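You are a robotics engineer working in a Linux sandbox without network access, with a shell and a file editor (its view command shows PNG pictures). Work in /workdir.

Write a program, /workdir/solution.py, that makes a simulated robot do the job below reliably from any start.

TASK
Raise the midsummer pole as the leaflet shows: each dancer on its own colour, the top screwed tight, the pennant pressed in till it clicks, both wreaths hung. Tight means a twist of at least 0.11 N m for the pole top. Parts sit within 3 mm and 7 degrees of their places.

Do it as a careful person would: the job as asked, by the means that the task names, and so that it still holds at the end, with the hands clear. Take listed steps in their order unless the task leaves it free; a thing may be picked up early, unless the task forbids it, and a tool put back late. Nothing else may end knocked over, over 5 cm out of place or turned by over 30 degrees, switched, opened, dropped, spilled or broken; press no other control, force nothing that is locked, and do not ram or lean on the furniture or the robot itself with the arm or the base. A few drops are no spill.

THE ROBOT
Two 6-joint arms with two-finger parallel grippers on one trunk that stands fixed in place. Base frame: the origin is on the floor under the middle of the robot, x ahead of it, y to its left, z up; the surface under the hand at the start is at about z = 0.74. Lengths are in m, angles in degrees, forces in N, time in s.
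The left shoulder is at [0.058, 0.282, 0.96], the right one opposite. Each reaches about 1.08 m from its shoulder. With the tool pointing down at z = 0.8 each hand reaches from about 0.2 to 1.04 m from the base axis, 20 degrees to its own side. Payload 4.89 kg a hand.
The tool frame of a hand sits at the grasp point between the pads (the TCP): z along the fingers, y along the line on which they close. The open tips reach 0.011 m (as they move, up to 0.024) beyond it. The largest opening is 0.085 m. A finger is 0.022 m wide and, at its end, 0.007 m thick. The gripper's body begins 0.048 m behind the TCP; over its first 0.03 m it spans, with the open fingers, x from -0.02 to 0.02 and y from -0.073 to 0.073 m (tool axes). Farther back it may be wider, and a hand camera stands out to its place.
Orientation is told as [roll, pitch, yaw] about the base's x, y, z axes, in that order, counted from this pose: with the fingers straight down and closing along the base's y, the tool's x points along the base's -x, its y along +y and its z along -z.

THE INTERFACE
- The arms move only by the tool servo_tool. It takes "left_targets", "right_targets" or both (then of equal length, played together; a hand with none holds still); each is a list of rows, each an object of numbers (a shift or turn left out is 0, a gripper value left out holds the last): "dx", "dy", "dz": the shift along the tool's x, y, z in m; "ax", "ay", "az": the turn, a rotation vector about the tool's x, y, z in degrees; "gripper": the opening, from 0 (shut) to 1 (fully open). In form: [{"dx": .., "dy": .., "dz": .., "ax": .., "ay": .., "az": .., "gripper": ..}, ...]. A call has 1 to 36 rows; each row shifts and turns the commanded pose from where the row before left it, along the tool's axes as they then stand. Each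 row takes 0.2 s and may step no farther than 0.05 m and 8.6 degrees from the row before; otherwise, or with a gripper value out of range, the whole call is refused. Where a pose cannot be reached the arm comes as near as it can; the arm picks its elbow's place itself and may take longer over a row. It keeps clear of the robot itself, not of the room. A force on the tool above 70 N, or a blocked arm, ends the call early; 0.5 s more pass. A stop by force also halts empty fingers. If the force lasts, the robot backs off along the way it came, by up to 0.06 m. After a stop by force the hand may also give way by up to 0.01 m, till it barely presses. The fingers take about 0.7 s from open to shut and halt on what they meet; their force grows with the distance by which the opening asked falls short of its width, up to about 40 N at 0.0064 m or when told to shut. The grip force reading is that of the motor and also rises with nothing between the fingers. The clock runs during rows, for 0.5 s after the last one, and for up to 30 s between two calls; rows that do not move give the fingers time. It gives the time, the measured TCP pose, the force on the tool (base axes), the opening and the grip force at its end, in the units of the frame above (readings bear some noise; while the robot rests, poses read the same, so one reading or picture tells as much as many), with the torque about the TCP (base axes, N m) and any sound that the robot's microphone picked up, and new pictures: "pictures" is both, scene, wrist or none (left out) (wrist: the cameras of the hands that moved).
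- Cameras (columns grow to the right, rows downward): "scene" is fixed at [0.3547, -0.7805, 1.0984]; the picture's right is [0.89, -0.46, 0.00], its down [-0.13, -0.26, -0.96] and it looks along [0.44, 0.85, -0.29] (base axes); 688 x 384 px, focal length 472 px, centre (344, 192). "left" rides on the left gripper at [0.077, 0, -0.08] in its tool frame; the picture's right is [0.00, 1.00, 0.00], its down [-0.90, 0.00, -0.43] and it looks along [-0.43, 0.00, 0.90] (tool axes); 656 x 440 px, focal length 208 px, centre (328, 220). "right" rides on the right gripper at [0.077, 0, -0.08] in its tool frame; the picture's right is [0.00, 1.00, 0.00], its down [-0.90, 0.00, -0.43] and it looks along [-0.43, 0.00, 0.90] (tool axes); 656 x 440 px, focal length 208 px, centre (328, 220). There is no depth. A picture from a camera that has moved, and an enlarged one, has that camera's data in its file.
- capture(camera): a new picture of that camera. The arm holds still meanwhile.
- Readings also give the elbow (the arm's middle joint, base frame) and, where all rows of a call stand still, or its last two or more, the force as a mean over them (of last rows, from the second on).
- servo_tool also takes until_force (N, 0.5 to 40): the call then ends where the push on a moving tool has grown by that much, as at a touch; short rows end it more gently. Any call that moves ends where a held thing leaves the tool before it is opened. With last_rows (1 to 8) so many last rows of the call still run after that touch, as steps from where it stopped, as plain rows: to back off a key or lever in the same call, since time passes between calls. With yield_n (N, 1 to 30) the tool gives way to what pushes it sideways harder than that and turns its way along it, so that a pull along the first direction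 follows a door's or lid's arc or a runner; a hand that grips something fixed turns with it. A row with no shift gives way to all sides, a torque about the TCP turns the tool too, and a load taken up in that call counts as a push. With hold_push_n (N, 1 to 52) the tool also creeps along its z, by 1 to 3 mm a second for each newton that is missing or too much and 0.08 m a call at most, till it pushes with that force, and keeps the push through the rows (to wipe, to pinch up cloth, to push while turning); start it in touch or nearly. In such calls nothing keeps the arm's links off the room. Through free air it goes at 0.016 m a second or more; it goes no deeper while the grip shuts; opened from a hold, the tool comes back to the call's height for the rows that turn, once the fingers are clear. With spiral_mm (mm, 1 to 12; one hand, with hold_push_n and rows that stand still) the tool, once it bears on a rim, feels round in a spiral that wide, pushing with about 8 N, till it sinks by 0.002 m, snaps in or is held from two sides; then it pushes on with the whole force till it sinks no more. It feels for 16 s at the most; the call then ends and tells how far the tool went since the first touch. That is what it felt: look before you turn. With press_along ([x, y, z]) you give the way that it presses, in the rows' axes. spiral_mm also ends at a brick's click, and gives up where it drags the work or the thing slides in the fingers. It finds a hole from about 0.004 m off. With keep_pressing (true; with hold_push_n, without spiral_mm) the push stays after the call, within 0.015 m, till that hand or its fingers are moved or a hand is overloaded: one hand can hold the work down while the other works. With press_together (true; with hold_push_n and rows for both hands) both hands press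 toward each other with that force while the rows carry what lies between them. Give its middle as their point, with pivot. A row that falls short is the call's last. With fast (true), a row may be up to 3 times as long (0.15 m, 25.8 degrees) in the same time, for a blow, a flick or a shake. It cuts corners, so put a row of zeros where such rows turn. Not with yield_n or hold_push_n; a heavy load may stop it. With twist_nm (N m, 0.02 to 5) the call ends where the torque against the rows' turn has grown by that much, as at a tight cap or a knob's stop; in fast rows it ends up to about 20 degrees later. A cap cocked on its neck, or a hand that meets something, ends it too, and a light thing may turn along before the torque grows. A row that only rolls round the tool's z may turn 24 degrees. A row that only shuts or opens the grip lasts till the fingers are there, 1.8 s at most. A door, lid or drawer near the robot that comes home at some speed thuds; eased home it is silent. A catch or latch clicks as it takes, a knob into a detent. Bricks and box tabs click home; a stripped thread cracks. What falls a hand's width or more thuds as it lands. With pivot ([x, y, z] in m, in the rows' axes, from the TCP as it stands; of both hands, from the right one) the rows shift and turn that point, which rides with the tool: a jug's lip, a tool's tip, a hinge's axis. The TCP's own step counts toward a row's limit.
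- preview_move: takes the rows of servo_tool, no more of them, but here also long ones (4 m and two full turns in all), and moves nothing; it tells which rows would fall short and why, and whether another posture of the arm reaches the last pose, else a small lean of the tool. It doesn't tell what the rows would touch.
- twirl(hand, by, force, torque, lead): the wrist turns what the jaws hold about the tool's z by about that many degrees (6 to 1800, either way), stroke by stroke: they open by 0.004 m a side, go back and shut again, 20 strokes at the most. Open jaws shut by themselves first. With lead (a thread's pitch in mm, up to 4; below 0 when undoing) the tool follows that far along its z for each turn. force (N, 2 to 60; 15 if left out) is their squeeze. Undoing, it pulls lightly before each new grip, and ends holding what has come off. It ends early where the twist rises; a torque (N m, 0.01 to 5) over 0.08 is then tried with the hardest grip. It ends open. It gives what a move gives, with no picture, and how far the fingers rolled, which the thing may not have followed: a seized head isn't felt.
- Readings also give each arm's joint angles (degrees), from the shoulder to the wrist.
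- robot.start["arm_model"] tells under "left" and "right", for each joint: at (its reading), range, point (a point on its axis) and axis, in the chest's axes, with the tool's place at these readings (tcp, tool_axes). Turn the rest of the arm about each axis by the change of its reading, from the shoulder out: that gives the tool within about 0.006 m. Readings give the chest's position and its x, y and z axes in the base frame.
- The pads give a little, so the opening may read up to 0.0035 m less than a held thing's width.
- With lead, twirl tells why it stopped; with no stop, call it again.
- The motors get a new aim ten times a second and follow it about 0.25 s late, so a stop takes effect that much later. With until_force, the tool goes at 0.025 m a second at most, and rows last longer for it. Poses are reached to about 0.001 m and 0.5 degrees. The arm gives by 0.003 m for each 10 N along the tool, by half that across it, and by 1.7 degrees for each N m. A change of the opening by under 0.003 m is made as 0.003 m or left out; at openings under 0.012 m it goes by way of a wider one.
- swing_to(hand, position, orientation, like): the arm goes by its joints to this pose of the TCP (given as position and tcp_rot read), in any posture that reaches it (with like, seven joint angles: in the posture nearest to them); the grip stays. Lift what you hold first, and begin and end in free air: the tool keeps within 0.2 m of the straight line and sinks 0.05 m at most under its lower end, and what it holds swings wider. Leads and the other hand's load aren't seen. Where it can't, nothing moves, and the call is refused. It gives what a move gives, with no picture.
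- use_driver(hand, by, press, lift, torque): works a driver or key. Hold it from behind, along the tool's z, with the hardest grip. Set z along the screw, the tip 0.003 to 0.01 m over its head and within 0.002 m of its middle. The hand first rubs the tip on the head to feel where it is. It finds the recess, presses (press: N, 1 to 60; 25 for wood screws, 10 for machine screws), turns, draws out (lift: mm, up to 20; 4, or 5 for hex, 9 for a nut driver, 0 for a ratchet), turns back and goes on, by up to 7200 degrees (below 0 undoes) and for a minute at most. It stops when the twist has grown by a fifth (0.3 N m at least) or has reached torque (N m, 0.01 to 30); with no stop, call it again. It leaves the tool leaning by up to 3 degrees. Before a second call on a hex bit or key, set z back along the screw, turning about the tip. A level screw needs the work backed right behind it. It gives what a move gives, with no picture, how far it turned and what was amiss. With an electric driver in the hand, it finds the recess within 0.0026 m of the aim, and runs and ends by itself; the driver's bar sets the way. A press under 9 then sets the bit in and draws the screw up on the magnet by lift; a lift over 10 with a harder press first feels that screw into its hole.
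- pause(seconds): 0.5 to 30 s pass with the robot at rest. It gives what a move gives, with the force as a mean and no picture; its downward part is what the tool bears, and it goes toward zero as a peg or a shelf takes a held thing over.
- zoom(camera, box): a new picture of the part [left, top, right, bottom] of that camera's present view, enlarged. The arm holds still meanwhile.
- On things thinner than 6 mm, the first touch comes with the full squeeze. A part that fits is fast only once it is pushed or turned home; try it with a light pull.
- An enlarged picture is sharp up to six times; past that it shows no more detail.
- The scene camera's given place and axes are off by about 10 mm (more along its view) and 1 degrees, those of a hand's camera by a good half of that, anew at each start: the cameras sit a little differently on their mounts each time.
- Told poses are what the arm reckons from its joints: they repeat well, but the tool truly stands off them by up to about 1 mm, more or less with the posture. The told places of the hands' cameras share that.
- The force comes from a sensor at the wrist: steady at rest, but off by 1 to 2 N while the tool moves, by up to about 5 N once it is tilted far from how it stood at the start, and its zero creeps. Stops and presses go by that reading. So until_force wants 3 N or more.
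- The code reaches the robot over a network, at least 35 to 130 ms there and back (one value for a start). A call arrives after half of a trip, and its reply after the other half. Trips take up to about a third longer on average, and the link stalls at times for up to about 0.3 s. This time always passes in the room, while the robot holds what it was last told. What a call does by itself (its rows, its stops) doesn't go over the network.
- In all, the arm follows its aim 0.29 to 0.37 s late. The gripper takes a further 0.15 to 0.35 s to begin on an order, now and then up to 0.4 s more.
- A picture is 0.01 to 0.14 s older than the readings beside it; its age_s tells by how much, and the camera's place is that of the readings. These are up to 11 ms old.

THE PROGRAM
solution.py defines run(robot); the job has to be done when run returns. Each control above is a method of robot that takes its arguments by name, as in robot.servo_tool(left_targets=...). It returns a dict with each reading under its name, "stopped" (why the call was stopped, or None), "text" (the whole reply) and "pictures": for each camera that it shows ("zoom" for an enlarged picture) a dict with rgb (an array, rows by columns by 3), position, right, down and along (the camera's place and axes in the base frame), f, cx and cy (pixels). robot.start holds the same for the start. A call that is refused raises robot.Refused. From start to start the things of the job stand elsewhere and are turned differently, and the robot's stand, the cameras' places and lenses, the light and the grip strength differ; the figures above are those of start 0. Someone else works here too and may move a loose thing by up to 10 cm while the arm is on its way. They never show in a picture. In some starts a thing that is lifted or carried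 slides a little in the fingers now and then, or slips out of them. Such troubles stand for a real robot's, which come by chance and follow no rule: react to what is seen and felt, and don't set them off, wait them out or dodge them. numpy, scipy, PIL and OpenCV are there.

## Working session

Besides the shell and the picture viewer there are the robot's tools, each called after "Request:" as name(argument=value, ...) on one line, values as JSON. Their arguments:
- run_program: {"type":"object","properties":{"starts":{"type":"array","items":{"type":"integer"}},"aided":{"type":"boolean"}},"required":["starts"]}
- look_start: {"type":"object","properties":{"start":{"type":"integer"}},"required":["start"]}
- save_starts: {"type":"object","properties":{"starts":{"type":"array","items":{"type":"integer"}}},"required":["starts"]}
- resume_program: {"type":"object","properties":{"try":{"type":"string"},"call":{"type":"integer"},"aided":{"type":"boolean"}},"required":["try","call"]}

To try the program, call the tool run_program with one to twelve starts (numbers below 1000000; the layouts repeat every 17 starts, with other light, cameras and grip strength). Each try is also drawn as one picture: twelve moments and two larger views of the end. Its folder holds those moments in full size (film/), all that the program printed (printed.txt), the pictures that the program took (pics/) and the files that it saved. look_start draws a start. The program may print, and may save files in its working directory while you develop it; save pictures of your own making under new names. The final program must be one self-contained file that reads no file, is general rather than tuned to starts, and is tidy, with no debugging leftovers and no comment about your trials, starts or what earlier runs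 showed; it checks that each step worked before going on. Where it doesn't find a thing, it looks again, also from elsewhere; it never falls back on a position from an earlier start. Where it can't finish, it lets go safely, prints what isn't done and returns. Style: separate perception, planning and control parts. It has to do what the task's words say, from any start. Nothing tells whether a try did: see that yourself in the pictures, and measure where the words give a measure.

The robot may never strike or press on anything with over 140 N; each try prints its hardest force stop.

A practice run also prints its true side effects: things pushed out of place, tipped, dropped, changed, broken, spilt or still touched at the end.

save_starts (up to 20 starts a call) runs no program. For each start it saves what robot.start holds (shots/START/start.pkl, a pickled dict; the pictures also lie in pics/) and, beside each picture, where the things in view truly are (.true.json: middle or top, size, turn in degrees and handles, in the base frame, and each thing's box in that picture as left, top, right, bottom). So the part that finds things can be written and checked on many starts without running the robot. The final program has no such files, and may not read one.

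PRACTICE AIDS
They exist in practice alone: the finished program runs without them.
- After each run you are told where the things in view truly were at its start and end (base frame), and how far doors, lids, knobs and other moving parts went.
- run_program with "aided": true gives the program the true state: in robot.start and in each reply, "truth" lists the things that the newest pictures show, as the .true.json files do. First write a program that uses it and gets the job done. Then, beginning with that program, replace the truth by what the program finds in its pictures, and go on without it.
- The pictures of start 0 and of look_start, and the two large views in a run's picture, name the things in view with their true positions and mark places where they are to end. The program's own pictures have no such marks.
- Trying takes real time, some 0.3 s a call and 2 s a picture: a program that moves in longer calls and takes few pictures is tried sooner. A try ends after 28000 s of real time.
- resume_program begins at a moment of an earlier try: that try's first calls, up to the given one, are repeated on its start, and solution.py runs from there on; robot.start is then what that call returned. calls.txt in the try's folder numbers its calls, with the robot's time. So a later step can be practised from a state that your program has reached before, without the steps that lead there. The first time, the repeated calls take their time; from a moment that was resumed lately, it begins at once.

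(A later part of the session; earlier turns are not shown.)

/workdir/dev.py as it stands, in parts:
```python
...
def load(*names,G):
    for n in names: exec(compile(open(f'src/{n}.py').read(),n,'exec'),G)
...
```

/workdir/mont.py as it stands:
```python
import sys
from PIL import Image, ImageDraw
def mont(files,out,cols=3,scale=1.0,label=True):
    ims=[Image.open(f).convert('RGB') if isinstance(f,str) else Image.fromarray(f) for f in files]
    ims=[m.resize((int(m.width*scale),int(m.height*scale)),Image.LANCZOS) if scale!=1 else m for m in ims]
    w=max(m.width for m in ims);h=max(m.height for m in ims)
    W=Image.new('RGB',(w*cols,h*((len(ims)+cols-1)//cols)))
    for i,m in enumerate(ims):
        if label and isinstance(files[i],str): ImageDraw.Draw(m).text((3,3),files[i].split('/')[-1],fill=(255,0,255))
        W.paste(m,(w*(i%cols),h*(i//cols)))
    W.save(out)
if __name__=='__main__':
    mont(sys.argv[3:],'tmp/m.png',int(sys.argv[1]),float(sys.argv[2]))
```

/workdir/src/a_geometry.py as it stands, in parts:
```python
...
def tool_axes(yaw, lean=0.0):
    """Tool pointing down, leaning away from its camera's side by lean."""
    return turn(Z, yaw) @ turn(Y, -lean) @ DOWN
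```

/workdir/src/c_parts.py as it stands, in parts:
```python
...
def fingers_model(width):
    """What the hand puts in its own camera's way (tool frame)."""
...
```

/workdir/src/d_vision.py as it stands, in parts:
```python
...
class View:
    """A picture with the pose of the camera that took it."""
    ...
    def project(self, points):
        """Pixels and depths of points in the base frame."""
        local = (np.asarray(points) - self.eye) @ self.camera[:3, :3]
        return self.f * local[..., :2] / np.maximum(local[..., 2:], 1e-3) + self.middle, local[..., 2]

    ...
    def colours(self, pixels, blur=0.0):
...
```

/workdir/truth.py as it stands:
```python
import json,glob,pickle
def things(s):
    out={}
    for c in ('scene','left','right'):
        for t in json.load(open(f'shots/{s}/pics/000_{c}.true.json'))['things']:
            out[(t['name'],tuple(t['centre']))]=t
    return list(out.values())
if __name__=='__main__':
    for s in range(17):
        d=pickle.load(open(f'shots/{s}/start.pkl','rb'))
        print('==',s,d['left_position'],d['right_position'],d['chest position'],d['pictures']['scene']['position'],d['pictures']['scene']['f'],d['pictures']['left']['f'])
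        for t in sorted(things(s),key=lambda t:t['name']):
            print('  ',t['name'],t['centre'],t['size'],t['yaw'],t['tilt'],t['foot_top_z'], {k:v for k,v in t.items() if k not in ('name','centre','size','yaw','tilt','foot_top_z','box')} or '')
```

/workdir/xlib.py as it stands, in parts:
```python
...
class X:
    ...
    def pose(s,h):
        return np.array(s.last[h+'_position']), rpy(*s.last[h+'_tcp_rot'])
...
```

View /workdir/tmp/m.png

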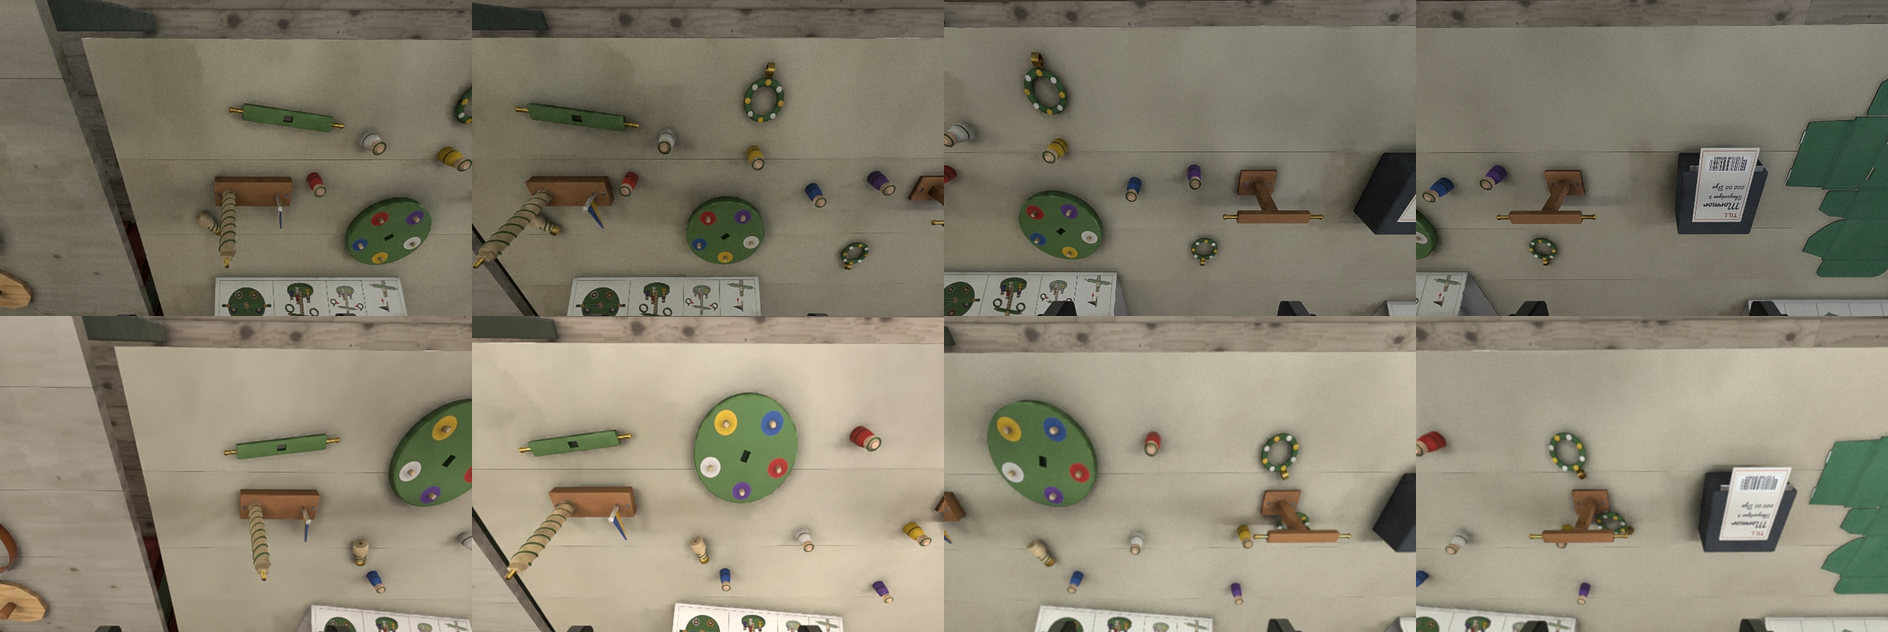

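Request:
run_program(starts=[9,10,11,12,13,14,15,16])

```text
start 9: the program ran to its end; ended at 6 s after 6 calls; force stops 0; side effects: none; picture: runs/013_start9/film.png
truly, at the start (base frame, m): maypole foot middle [0.816, 0.025, 0.756], turned 135.0 degrees; peg dancer middle [0.897, 0.46, 0.766], turned -116.0 degrees; peg dancer middle [0.739, 0.422, 0.766], turned 165.0 degrees; peg dancer middle [0.887, 0.182, 0.766], turned 112.0 degrees; peg dancer middle [0.682, 0.381, 0.766], turned -38.0 degrees; peg dancer middle [0.665, 0.19, 0.766], turned 69.0 degrees; garlanded pole middle [0.81, -0.19, 0.842], turned -90.0 degrees; crossbar middle [0.655, 0.015, 0.746], turned -100.0 degrees; flower wreath middle [0.927, 0.293, 0.747], turned 178.0 degrees; flower wreath middle [0.751, 0.276, 0.747], turned -25.0 degrees; pole top middle [0.719, -0.147, 0.752], turned 168.0 degrees; pennant middle [0.835, -0.106, 0.777], turned 10.0 degrees
truly, at the end (base frame, m): maypole foot middle [0.816, 0.025, 0.756], turned 135.0 degrees; peg dancer middle [0.897, 0.46, 0.766], turned -116.0 degrees; peg dancer middle [0.739, 0.422, 0.766], turned 165.0 degrees; peg dancer middle [0.887, 0.182, 0.766], turned 112.0 degrees; peg dancer middle [0.682, 0.381, 0.766], turned -38.0 degrees; peg dancer middle [0.665, 0.19, 0.766], turned 69.0 degrees; garlanded pole middle [0.81, -0.19, 0.842], turned -90.0 degrees; crossbar middle [0.655, 0.015, 0.746], turned -100.0 degrees; flower wreath middle [0.927, 0.293, 0.747], turned 178.0 degrees; flower wreath middle [0.751, 0.276, 0.747], turned -25.0 degrees; pole top middle [0.719, -0.147, 0.752], turned 168.0 degrees; pennant middle [0.835, -0.106, 0.777], turned 10.0 degrees; address label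 middle [0.785, 0.72, 0.815], turned -90.0 degrees; label feeder middle [0.811, 0.72, 0.777], turned -90.0 degrees

start 10: the program ran to its end; ended at 5 s after 6 calls; force stops 0; side effects: none; picture: runs/013_start10/film.png
truly, at the start (base frame, m): maypole foot middle [0.86, 0.005, 0.756], turned 18.0 degrees; peg dancer middle [0.863, 0.159, 0.766], turned 71.0 degrees; peg dancer middle [0.834, 0.273, 0.766], turned -114.0 degrees; peg dancer middle [0.784, 0.129, 0.766], turned 82.0 degrees; peg dancer middle [0.686, 0.309, 0.766], turned -30.0 degrees; peg dancer middle [0.756, 0.308, 0.766], turned -36.0 degrees; garlanded pole middle [0.81, -0.29, 0.842], turned -90.0 degrees; crossbar middle [0.808, -0.126, 0.746], turned 173.0 degrees; flower wreath middle [0.897, 0.325, 0.747], turned -2.0 degrees; flower wreath middle [0.693, 0.12, 0.747], turned 122.0 degrees; pole top middle [0.669, -0.08, 0.752], turned -171.0 degrees; pennant middle [0.835, -0.206, 0.777], turned 10.0 degrees; address label middle [0.785, 0.62, 0.815], turned -90.0 degrees; label feeder middle [0.811, 0.62, 0.777], turned -90.0 degrees
truly, at the end (base frame, m): maypole foot middle [0.86, 0.005, 0.756], turned 18.0 degrees; peg dancer middle [0.863, 0.159, 0.766], turned 71.0 degrees; peg dancer middle [0.834, 0.273, 0.766], turned -114.0 degrees; peg dancer middle [0.784, 0.129, 0.766], turned 82.0 degrees; peg dancer middle [0.686, 0.309, 0.766], turned -30.0 degrees; peg dancer middle [0.756, 0.308, 0.766], turned -36.0 degrees; garlanded pole middle [0.81, -0.29, 0.842], turned -90.0 degrees; crossbar middle [0.808, -0.126, 0.746], turned 173.0 degrees; flower wreath middle [0.897, 0.325, 0.747], turned -2.0 degrees; flower wreath middle [0.693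, 0.12, 0.747], turned 122.0 degrees; pole top middle [0.669, -0.08, 0.752], turned -171.0 degrees; pennant middle [0.835, -0.206, 0.777], turned 10.0 degrees; address label middle [0.785, 0.62, 0.815], turned -90.0 degrees; label feeder middle [0.811, 0.62, 0.777], turned -90.0 degrees

start 11: the program ran to its end; ended at 6 s after 6 calls; force stops 0; side effects: none; picture: runs/013_start11/film.png
truly, at the start (base frame, m): maypole foot middle [0.79, 0.082, 0.756], turned 175.0 degrees; peg dancer middle [0.724, 0.302, 0.766], turned -61.0 degrees; peg dancer middle [0.661, 0.183, 0.766], turned 164.0 degrees; peg dancer middle [0.72, 0.209, 0.766], turned 77.0 degrees; peg dancer middle [0.654, 0.47, 0.766], turned 130.0 degrees; peg dancer middle [0.753, 0.35, 0.766], turned 146.0 degrees; garlanded pole middle [0.81, -0.24, 0.842], turned -90.0 degrees; crossbar middle [0.888, -0.067, 0.746], turned -10.0 degrees; flower wreath middle [0.986, 0.439, 0.747], turned -58.0 degrees; flower wreath middle [0.829, 0.265, 0.747], turned -103.0 degrees; pole top middle [0.954, -0.164, 0.752], turned 109.0 degrees; pennant middle [0.835, -0.156, 0.777], turned 10.0 degrees; address label middle [0.785, 0.67, 0.815], turned -90.0 degrees
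truly, at the end (base frame, m): maypole foot middle [0.79, 0.082, 0.756], turned 175.0 degrees; peg dancer middle [0.724, 0.302, 0.766], turned -61.0 degrees; peg dancer middle [0.661, 0.183, 0.766], turned 164.0 degrees; peg dancer middle [0.72, 0.209, 0.766], turned 77.0 degrees; peg dancer middle [0.654, 0.47, 0.766], turned 130.0 degrees; peg dancer middle [0.753, 0.35, 0.766], turned 146.0 degrees; garlanded pole middle [0.81, -0.24, 0.842], turned -90.0 degrees; crossbar middle [0.888, -0.067, 0.746], turned -10.0 degrees; flower wreath middle [0.986, 0.439, 0.747], turned -58.0 degrees; flower wreath middle [0.829, 0.265, 0.747], turned -103.0 degrees; pole top middle [0.954, -0.164, 0.752], turned 109.0 degrees; pennant middle [0.835, -0.156, 0.777], turned 10.0 degrees; address label middle [0.785, 0.67, 0.815], turned -90.0 degrees; label feeder middle [0.811, 0.67, 0.777], turned -90.0 degrees

start 12: the program ran to its end; ended at 5 s after 6 calls; force stops 0; side effects: none; picture: runs/013_start12/film.png
truly, at the start (base frame, m): maypole foot middle [0.878, 0.05, 0.756], turned 145.0 degrees; peg dancer middle [0.783, 0.25, 0.766], turned -127.0 degrees; peg dancer middle [0.685, 0.014, 0.766], turned 152.0 degrees; peg dancer middle [0.644, 0.2, 0.766], turned 117.0 degrees; peg dancer middle [0.843, 0.268, 0.766], turned -77.0 degrees; peg dancer middle [0.818, 0.201, 0.766], turned -69.0 degrees; garlanded pole middle [0.81, -0.19, 0.842], turned -90.0 degrees; crossbar middle [0.666, -0.182, 0.746], turned -104.0 degrees; flower wreath middle [0.805, 0.577, 0.747], turned -61.0 degrees; flower wreath middle [0.711, 0.109, 0.747], turned 115.0 degrees; pole top middle [0.95, -0.292, 0.752], turned -176.0 degrees; pennant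 middle [0.835, -0.106, 0.777], turned 10.0 degrees; address label middle [0.785, 0.72, 0.815], turned -90.0 degrees
truly, at the end (base frame, m): maypole foot middle [0.878, 0.05, 0.756], turned 145.0 degrees; peg dancer middle [0.783, 0.25, 0.766], turned -127.0 degrees; peg dancer middle [0.685, 0.014, 0.766], turned 152.0 degrees; peg dancer middle [0.644, 0.2, 0.766], turned 117.0 degrees; peg dancer middle [0.843, 0.268, 0.766], turned -77.0 degrees; peg dancer middle [0.818, 0.201, 0.766], turned -69.0 degrees; garlanded pole middle [0.81, -0.19, 0.842], turned -90.0 degrees; crossbar middle [0.666, -0.182, 0.746], turned -104.0 degrees; flower wreath middle [0.805, 0.577, 0.747], turned -61.0 degrees; flower wreath middle [0.711, 0.109, 0.747], turned 115.0 degrees; pole top middle [0.95, -0.292, 0.752], turned -176.0 degrees; pennant middle [0.835, -0.106, 0.777], turned 10.0 degrees; address label middle [0.785, 0.72, 0.815], turned -90.0 degrees; label feeder middle [0.811, 0.72, 0.777], turned -90.0 degrees

start 13: the program ran to its end; ended at 6 s after 6 calls; force stops 0; side effects: none; picture: runs/013_start13/film.png
truly, at the start (base frame, m): maypole foot middle [0.715, 0.059, 0.756], turned -176.0 degrees; peg dancer middle [0.666, 0.321, 0.766], turned -98.0 degrees; peg dancer middle [0.838, 0.286, 0.766], turned 65.0 degrees; peg dancer middle [0.742, 0.251, 0.766], turned 170.0 degrees; peg dancer middle [0.664, 0.175, 0.766], turned 174.0 degrees; peg dancer middle [0.84, 0.064, 0.766], turned -34.0 degrees; garlanded pole middle [0.81, -0.29, 0.842], turned -90.0 degrees; crossbar middle [0.864, -0.131, 0.746], turned 11.0 degrees; flower wreath middle [0.849, 0.206, 0.747], turned 116.0 degrees; flower wreath middle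 [0.925, 0.361, 0.747], turned -125.0 degrees; pole top middle [0.704, -0.38, 0.752], turned -136.0 degrees; pennant middle [0.835, -0.206, 0.777], turned 10.0 degrees
truly, at the end (base frame, m): maypole foot middle [0.715, 0.059, 0.756], turned -176.0 degrees; peg dancer middle [0.666, 0.321, 0.766], turned -98.0 degrees; peg dancer middle [0.838, 0.286, 0.766], turned 65.0 degrees; peg dancer middle [0.742, 0.251, 0.766], turned 170.0 degrees; peg dancer middle [0.664, 0.175, 0.766], turned 174.0 degrees; peg dancer middle [0.84, 0.064, 0.766], turned -34.0 degrees; garlanded pole middle [0.81, -0.29, 0.842], turned -90.0 degrees; crossbar middle [0.864, -0.131, 0.746], turned 11.0 degrees; flower wreath middle [0.849, 0.206, 0.747], turned 116.0 degrees; flower wreath middle [0.925, 0.361, 0.747], turned -125.0 degrees; pole top middle [0.704, -0.38, 0.752], turned -136.0 degrees; pennant middle [0.835, -0.206, 0.777], turned 10.0 degrees; address label middle [0.785, 0.62, 0.815], turned -90.0 degrees; label feeder middle [0.811, 0.62, 0.777], turned -90.0 degrees

start 14: the program ran to its end; ended at 6 s after 6 calls; force stops 0; side effects: none; picture: runs/013_start14/film.png
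truly, at the start (base frame, m): maypole foot middle [0.845, -0.11, 0.756], turned -2.0 degrees; peg dancer middle [0.897, 0.188, 0.766], turned -23.0 degrees; peg dancer middle [1.04, 0.001, 0.766], turned -50.0 degrees; peg dancer middle [0.728, 0.26, 0.766], turned 80.0 degrees; peg dancer middle [0.748, 0.308, 0.766], turned -12.0 degrees; peg dancer middle [0.679, -0.036, 0.766], turned 125.0 degrees; garlanded pole middle [0.81, -0.39, 0.842], turned -90.0 degrees; crossbar middle [0.65, -0.329, 0.746], turned 86.0 degrees; flower wreath middle [0.715, 0.13, 0.747], turned 105.0 degrees; flower wreath middle [0.869, 0.394, 0.747], turned 57.0 degrees; pole top middle [0.743, -0.269, 0.752], turned -73.0 degrees; pennant middle [0.835, -0.306, 0.777], turned 10.0 degrees
truly, at the end (base frame, m): maypole foot middle [0.845, -0.11, 0.756], turned -2.0 degrees; peg dancer middle [0.897, 0.188, 0.766], turned -23.0 degrees; peg dancer middle [1.04, 0.001, 0.766], turned -50.0 degrees; peg dancer middle [0.728, 0.26, 0.766], turned 80.0 degrees; peg dancer middle [0.748, 0.308, 0.766], turned -12.0 degrees; peg dancer middle [0.679, -0.036, 0.766], turned 125.0 degrees; garlanded pole middle [0.81, -0.39, 0.842], turned -90.0 degrees; crossbar middle [0.65, -0.329, 0.746], turned 86.0 degrees; flower wreath middle [0.715, 0.13, 0.747], turned 105.0 degrees; flower wreath middle [0.869, 0.394, 0.747], turned 57.0 degrees; pole top middle [0.743, -0.269, 0.752], turned -73.0 degrees; pennant middle [0.835, -0.306, 0.777], turned 10.0 degrees; address label middle [0.785, 0.52, 0.815], turned -90.0 degrees; label feeder middle [0.811, 0.52, 0.777], turned -90.0 degrees; green mailer right inner wall middle [0.768, 0.679, 0.741], turned to 0.0 degrees (shut 90.0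, open 0.0); green mailer right wall top middle [0.768, 0.712, 0.741], turned to 0.0 degrees (shut 90.0, open 0.0)
truly, parts that move: green mailer right inner wall turns from 90 (shut) to 0 (open) degrees: 0 at the start, 0 to 0 on the way, 0 at the end; green mailer right wall top turns from 90 (shut) to 0 (open) degrees: 0 at the start, 0 to 0 on the way, 0 at the end

start 15: the program ran to its end; ended at 6 s after 6 calls; force stops 0; side effects: none; picture: runs/013_start15/film.png
truly, at the start (base frame, m): maypole foot middle [0.897, -0.054, 0.756], turned -167.0 degrees; peg dancer middle [0.658, -0.096, 0.766], turned 99.0 degrees; peg dancer middle [0.775, -0.106, 0.766], turned 124.0 degrees; peg dancer middle [0.802, 0.143, 0.766], turned -15.0 degrees; peg dancer middle [0.895, 0.388, 0.766], turned 150.0 degrees; peg dancer middle [0.665, 0.202, 0.766], turned 126.0 degrees; garlanded pole middle [0.81, -0.29, 0.842], turned -90.0 degrees; crossbar middle [0.972, -0.291, 0.746], turned -97.0 degrees; flower wreath middle [0.977, 0.144, 0.747], turned -18.0 degrees; flower wreath middle [0.788, 0.482, 0.747], turned 167.0 degrees; pole top middle [0.722, -0.343, 0.752], turned 83.0 degrees; pennant middle [0.835, -0.206, 0.777], turned 10.0 degrees; address label middle [0.785, 0.62, 0.815], turned -90.0 degrees; label feeder middle [0.811, 0.62, 0.777], turned -90.0 degrees
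truly, at the end (base frame, m): maypole foot middle [0.897, -0.054, 0.756], turned -167.0 degrees; peg dancer middle [0.658, -0.096, 0.766], turned 99.0 degrees; peg dancer middle [0.775, -0.106, 0.766], turned 124.0 degrees; peg dancer middle [0.802, 0.143, 0.766], turned -15.0 degrees; peg dancer middle [0.895, 0.388, 0.766], turned 150.0 degrees; peg dancer middle [0.665, 0.202, 0.766], turned 126.0 degrees; garlanded pole middle [0.81, -0.29, 0.842], turned -90.0 degrees; crossbar middle [0.972, -0.291, 0.746], turned -97.0 degrees; flower wreath middle [0.977, 0.144, 0.747], turned -18.0 degrees; flower wreath middle [0.788, 0.482, 0.747], turned 167.0 degrees; pole top middle [0.722, -0.343, 0.752], turned 83.0 degrees; pennant middle [0.835, -0.206, 0.777], turned 10.0 degrees; address label middle [0.785, 0.62, 0.815], turned -90.0 degrees; label feeder middle [0.811, 0.62, 0.777], turned -90.0 degrees

start 16: the program ran to its end; ended at 5 s after 6 calls; force stops 0; side effects: none; picture: runs/013_start16/film.png
truly, at the start (base frame, m): maypole foot middle [0.83, -0.128, 0.756], turned -16.0 degrees; peg dancer middle [0.649, -0.137, 0.766], turned -91.0 degrees; peg dancer middle [0.836, 0.021, 0.766], turned -170.0 degrees; peg dancer middle [0.761, 0.073, 0.766], turned -128.0 degrees; peg dancer middle [0.786, 0.404, 0.766], turned 82.0 degrees; peg dancer middle [0.934, 0.023, 0.766], turned -27.0 degrees; garlanded pole middle [0.81, -0.34, 0.842], turned -90.0 degrees; crossbar middle [0.711, -0.176, 0.746], turned -91.0 degrees; flower wreath middle [0.817, 0.204, 0.747], turned 156.0 degrees; flower wreath middle [0.987, 0.318, 0.747], turned 173.0 degrees; pole top middle [0.888, -0.351, 0.752], turned 176.0 degrees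; pennant middle [0.835, -0.256, 0.777], turned 10.0 degrees
truly, at the end (base frame, m): maypole foot middle [0.83, -0.128, 0.756], turned -16.0 degrees; peg dancer middle [0.649, -0.137, 0.766], turned -91.0 degrees; peg dancer middle [0.836, 0.021, 0.766], turned -170.0 degrees; peg dancer middle [0.761, 0.073, 0.766], turned -128.0 degrees; peg dancer middle [0.786, 0.404, 0.766], turned 82.0 degrees; peg dancer middle [0.934, 0.023, 0.766], turned -27.0 degrees; garlanded pole middle [0.81, -0.34, 0.842], turned -90.0 degrees; crossbar middle [0.711, -0.176, 0.746], turned -91.0 degrees; flower wreath middle [0.817, 0.204, 0.747], turned 156.0 degrees; flower wreath middle [0.987, 0.318, 0.747], turned 173.0 degrees; pole top middle [0.888, -0.351, 0.752], turned 176.0 degrees; pennant middle [0.835, -0.256, 0.777], turned 10.0 degrees; address label middle [0.785, 0.57, 0.815], turned -90.0 degrees; label feeder middle [0.811, 0.57, 0.777], turned -90.0 degrees; green mailer right inner wall middle [0.768, 0.729, 0.741], turned to 0.0 degrees (shut 90.0, open 0.0)
truly, parts that move: green mailer right inner wall turns from 90 (shut) to 0 (open) degrees: 0 at the start, 0 to 0 on the way, 0 at the end
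```

```bash
cd /workdir
python3 - <<'E'
import pickle,glob
from mont import mont
ims=[]
for s in (0,3,11,14,15,1):
    L=pickle.load(open(glob.glob(f'runs/01[23]_start{s}/log.pkl')[0],'rb'))
    z=[e for e in L if e['name'].startswith('wide')]
    z.sort(key=lambda e:e['pose'][0][1])
    ims+=[e['pic']['rgb'] for e in z[1:3]]
mont(ims,'tmp/m.png',4,.72)
E
```

```text
(no output)
```

View /workdir/tmp/m.png

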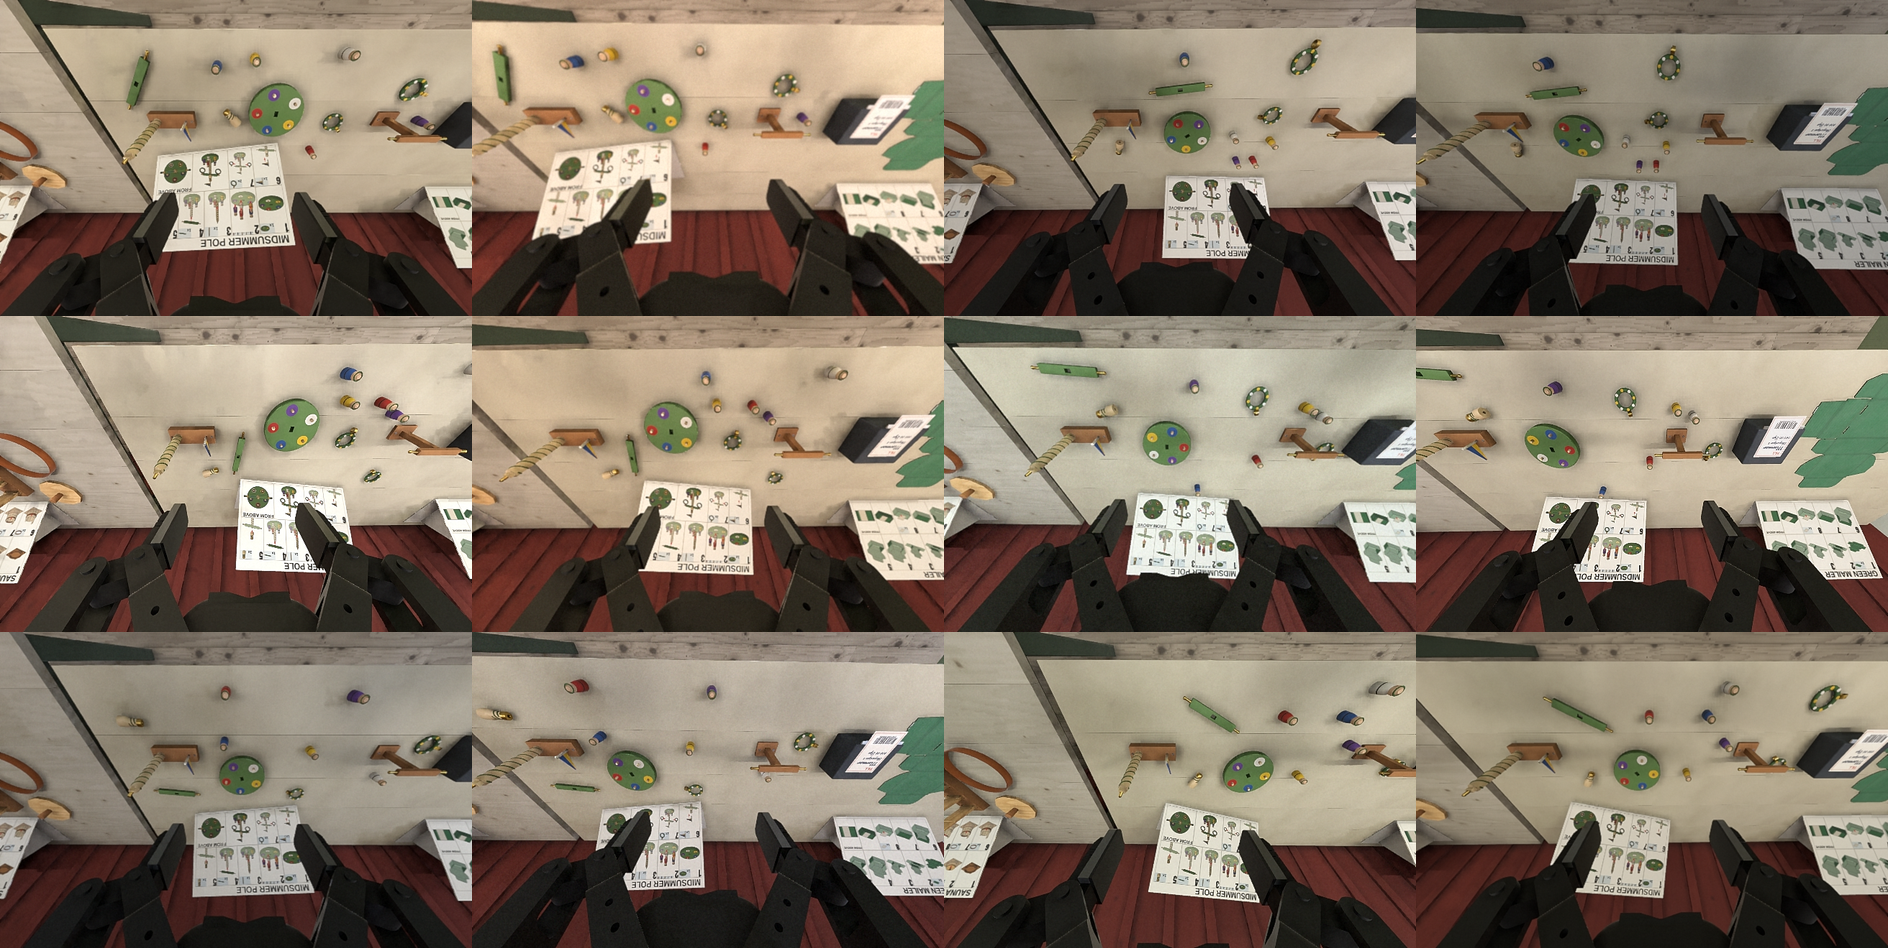

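```bash
cd /workdir && cat t4.py | head -40; cat > ds.py <<'E'
# survey dataset with mounts calibrated from the truth
import glob,os,json
from dev import *
from truth import things
load('a_geometry','b_mesh','c_parts','d_vision',G=globals())
NOM=pose([.0765,0,-.08],Rotation.from_matrix(np.array([[0,1,0],[-.9032,0,-.4292],[-.4292,0,.9032]]).T).as_matrix())
def log(s): return pickle.load(open(glob.glob(f'runs/01[23]_start{s}/log.pkl')[0],'rb'))
def mounts(s):
    f=f'tmp/mount{s}.pkl'
    return pickle.load(open(f,'rb')) if os.path.exists(f) else {'left':NOM,'right':NOM}
def views(s,kind='zoom'):
    L=log(s); M=mounts(s); out=[]
    for e in sorted(L,key=lambda e:e['pose'][0][1]):
        if e['name'].startswith(kind):
            zs=[q['pic']['rgb'] for q in L if q['h']==e['h'] and q['name']=='zoom'+e['name'][-1]]
            tc=np.median(zs[0][100:380,130:530].reshape(-1,3),axis=0)
            v=View(e['pic'],pose(*e['pose'])@M[e['h']],tc); v.h=e['h']; v.tool=pose(*e['pose']); v.screens=[(fingers_model(.085),v.tool)]; out.append(v)
    return out
E
python3 - <<'E'
from ds import *
for s in (0,4,8,11):
    print([ (np.round(np.median(v.rgb[100:380,130:530].reshape(-1,3),0),2)) for v in views(s)][:1], [np.median(e['pic']['rgb'][100:380,130:530].reshape(-1,3),0) for e in log(s) if 'zoom' in e['name']])
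print([t for t in things(0) if t['name'] in('pole top','flower wreath','leaflet','label feeder')])
E
```

```text
from t3 import *
def grid(img,x0,y0,k,step=10):
    img=np.clip(img*np.array([190,178,155]),0,255).astype(np.uint8).copy()
    H,W=img.shape[:2]
    for x in np.arange(np.ceil(x0/step)*step,x0+W/k,step):
        c=int((x-x0)*k); img[::3,c]=(0,255,255); cv2.putText(img,'%d'%x,(c+1,10),0,.33,(255,0,255))
    for y in np.arange(np.ceil(y0/step)*step,y0+H/k,step):
        c=int((y-y0)*k); img[c,::3]=(0,255,255); cv2.putText(img,'%d'%y,(1,c-1),0,.33,(255,0,255))
    return img
def planeview(v,T,x0,x1,y0,y1,k,step=10):
    xs,ys=np.meshgrid(np.arange(x0,x1,1/k),np.arange(y0,y1,1/k))
    px,_=v.project(apply(T,np.stack([xs,ys,0*xs],-1)*MM)); return grid(v.colours(px),x0,y0,k,step)
def unwrap(vs,T,r,z0,z1,k):
    zs,th=np.meshgrid(np.arange(z0,z1,1/k),np.radians(np.arange(0,360,2.)))
    P=apply(T,np.stack([r*np.cos(th),r*np.sin(th),zs],-1)*MM); N=np.stack([np.cos(th),np.sin(th),0*th],-1)@T[:3,:3].T
    best=np.zeros(th.shape); out=np.zeros(th.shape+(3,))
    for v in vs:
        px,_=v.project(P); s=(unit_rows(v.eye-P)*N).sum(-1)*v.within(px); m=s>best; out[m]=v.colours(px)[m]; best=np.maximum(best,s)
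    g=(likeness(shade_of(out),PAINT['leaf'])>.3)&(best>.6)
    return zs[g],np.degrees(th[g]),grid(out,z0,0,k,10)
if __name__=='__main__':
    Tp=pose([.81007,-.28968,.747],turn(Z,-90))
    z,t,im1=unwrap(V('pole'),Tp,10.6,10,170,5)
    def helixfit(z,t):
        b=max(((abs(np.exp(1j*np.radians(t-360*z/p)).mean()),p) for p in np.r_[np.arange(-30,-4,.02),np.arange(4,30,.02)]))
        print('pitch',b,'phase at z=0',np.degrees(np.angle(np.exp(1j*np.radians(t-360*z/b[1])).mean())),'z range',np.percentile(z,[.3,99.7]))
    helixfit(z,t)
    Tt=pose([.82384,-.06173,.75439],axes_from([-.74,-.67,-.07],Z))
    z,t,im2=unwrap(V('top'),Tt,9.8,15,50,20); helixfit(z,t)
    vs=V('pole')
    im3=planeview(vs[1],pose(Tp[:3,3],np.c_[Z,Y,-X]),150,200,-15,15,14,5)
    im4=planeview(vs[2],pose(Tp[:3,3],np.c_[Z,Y,-X]),0,50,-15,15,14,5)
    mont([im1,im2,im3,im4],'tmp/m2.png',2)
    ims=[]
    for e in L:
        if e['name'] in('hand0','handw0.024','handw0.085','hand2'):
            st=e['state']; T=pose(st['right_position'],rpy(*st['right_tcp_rot'])) if 0 else pose(st['right_position'],Rotation.from_euler('xyz',st['right_tcp_rot'],degrees=True).as_matrix()@DOWN)
            v=V(e['name'])[0]; v.rgb=v.rgb**.6
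            if e['name']=='hand0': ims.append(planeview(v,T@pose(rot=np.c_[X,Z,-Y]),-130,130,-170,30,3.2))
            else: ims.append(planeview(v,T@pose(rot=np.c_[Y,Z,X]),-90,90,-100,30,4.6))
[array([1., 1., 1.], dtype=float32)] [array([141., 128., 107.]), array([183., 158., 130.]), array([140., 128., 105.]), array([201., 174., 145.])]
[array([1., 1., 1.], dtype=float32)] [array([115., 108.,  89.]), array([124., 120., 105.]), array([113., 107.,  89.]), array([123., 119., 105.])]
[array([1., 1., 1.], dtype=float32)] [array([157., 147., 127.]), array([172., 166., 146.]), array([188., 175., 151.]), array([172., 166., 146.])]
[array([1., 1., 1.], dtype=float32)] [array([154., 143., 124.]), array([154., 135., 110.]), array([160., 149., 127.]), array([166., 147., 122.])]
[{'name': 'flower wreath', 'centre': [0.731, 0.396, 0.747], 'size': [0.06, 0.018, 0.074], 'yaw': 165.0, 'tilt': 86, 'foot_top_z': [0.736, 0.759]}, {'name': 'flower wreath', 'centre': [0.826, 0.226, 0.747], 'size': [0.06, 0.018, 0.074], 'yaw': 134.0, 'tilt': 86, 'foot_top_z': [0.736, 0.759], 'box': [575, 242, 610, 270]}, {'name': 'pole top', 'centre': [0.804, -0.08, 0.752], 'size': [0.026, 0.026, 0.055], 'yaw': -138.0, 'tilt': 94, 'foot_top_z': [0.738, 0.767], 'box': [433, 236, 460, 264]}, {'name': 'leaflet', 'centre': [1.02, -0.125, 0.873], 'size': [0.42, 0.193, 0.265], 'yaw': -82.0, 'tilt': 0, 'foot_top_z': [0.74, 1.005], 'box': [311, 283, 581, 440]}, {'name': 'label feeder', 'centre': [0.811, 0.62, 0.777], 'size': [0.12, 0.118, 0.075], 'yaw': -90.0, 'tilt': 0, 'foot_top_z': [0.74, 0.815]}]
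```

```bash
cd /workdir && python3 - <<'E'
from ds import *
P=np.array([[.66,-.15,.74],[.95,-.2,.74],[.66,.3,.74],[.95,.25,.74]])
for s in (0,8,5,14):
    print('start',s)
    for e in sorted(log(s),key=lambda e:(e['h'],e['name'][-1])):
        v=View(e['pic'],pose(*e['pose'])@NOM,[1,1,1]); px,_=v.project(P[:2] if e['h']=='right' else P[2:])
        print(' ',e['h'],e['name'],np.round(v.colours(px,3.)).astype(int).tolist(),'mean',e['pic']['rgb'].mean().round(), 'p99',np.percentile(e['pic']['rgb'],99))
E
```

```text
start 0
  left wide0 [[229, 199, 166], [224, 194, 163]] mean 133.0 p99 255.0
  left zoom0 [[194, 169, 140], [193, 166, 139]] mean 146.0 p99 232.0
  left wide1 [[222, 193, 160], [216, 187, 156]] mean 127.0 p99 247.0
  left zoom1 [[207, 179, 149], [204, 176, 147]] mean 159.0 p99 239.0
  right wide0 [[180, 163, 138], [194, 183, 163]] mean 120.0 p99 231.0
  right zoom0 [[145, 132, 109], [165, 155, 139]] mean 118.0 p99 191.0
  right wide1 [[184, 167, 141], [201, 191, 171]] mean 121.0 p99 232.0
  right zoom1 [[146, 133, 110], [169, 159, 142]] mean 123.0 p99 191.0
start 8
  left wide0 [[226, 219, 194], [218, 211, 186]] mean 142.0 p99 252.0
  left zoom0 [[187, 180, 159], [186, 180, 159]] mean 148.0 p99 208.0
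  left wide1 [[194, 187, 166], [208, 203, 178]] mean 132.0 p99 238.0
  left zoom1 [[161, 155, 137], [177, 171, 150]] mean 148.0 p99 215.0
  right wide0 [[166, 155, 135], [187, 174, 150]] mean 117.0 p99 225.0
  right zoom0 [[154, 143, 123], [168, 156, 134]] mean 133.0 p99 193.0
  right wide1 [[206, 193, 168], [213, 199, 172]] mean 136.0 p99 254.0
  right zoom1 [[195, 182, 158], [199, 186, 160]] mean 164.0 p99 233.0
start 5
  left wide0 [[187, 167, 141], [173, 150, 123]] mean 114.0 p99 236.0
  left zoom0 [[153, 137, 112], [144, 124, 97]] mean 117.0 p99 191.0
  left wide1 [[176, 158, 133], [162, 144, 117]] mean 110.0 p99 225.0
  left zoom1 [[156, 139, 114], [134, 117, 95]] mean 125.0 p99 196.0
  right wide0 [[158, 142, 115], [183, 170, 149]] mean 101.0 p99 205.0
  right zoom0 [[140, 124, 99], [171, 159, 142]] mean 111.0 p99 185.0
  right wide1 [[167, 151, 122], [184, 170, 149]] mean 108.0 p99 218.0
  right zoom1 [[125, 111, 88], [143, 132, 116]] mean 100.0 p99 164.0
start 14
  left wide0 [[211, 198, 174], [209, 195, 171]] mean 126.0 p99 243.0
  left zoom0 [[190, 177, 156], [182, 170, 149]] mean 143.0 p99 232.0
  left wide1 [[195, 183, 160], [231, 216, 189]] mean 138.0 p99 255.0
  left zoom1 [[156, 146, 126], [183, 170, 150]] mean 144.0 p99 237.0
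  right wide0 [[176, 173, 155], [186, 182, 161]] mean 119.0 p99 231.0
  right zoom0 [[160, 157, 141], [161, 157, 139]] mean 130.0 p99 192.0
  right wide1 [[193, 189, 168], [199, 195, 172]] mean 129.0 p99 243.0
  right zoom1 [[154, 150, 132], [154, 151, 133]] mean 131.0 p99 188.0
```

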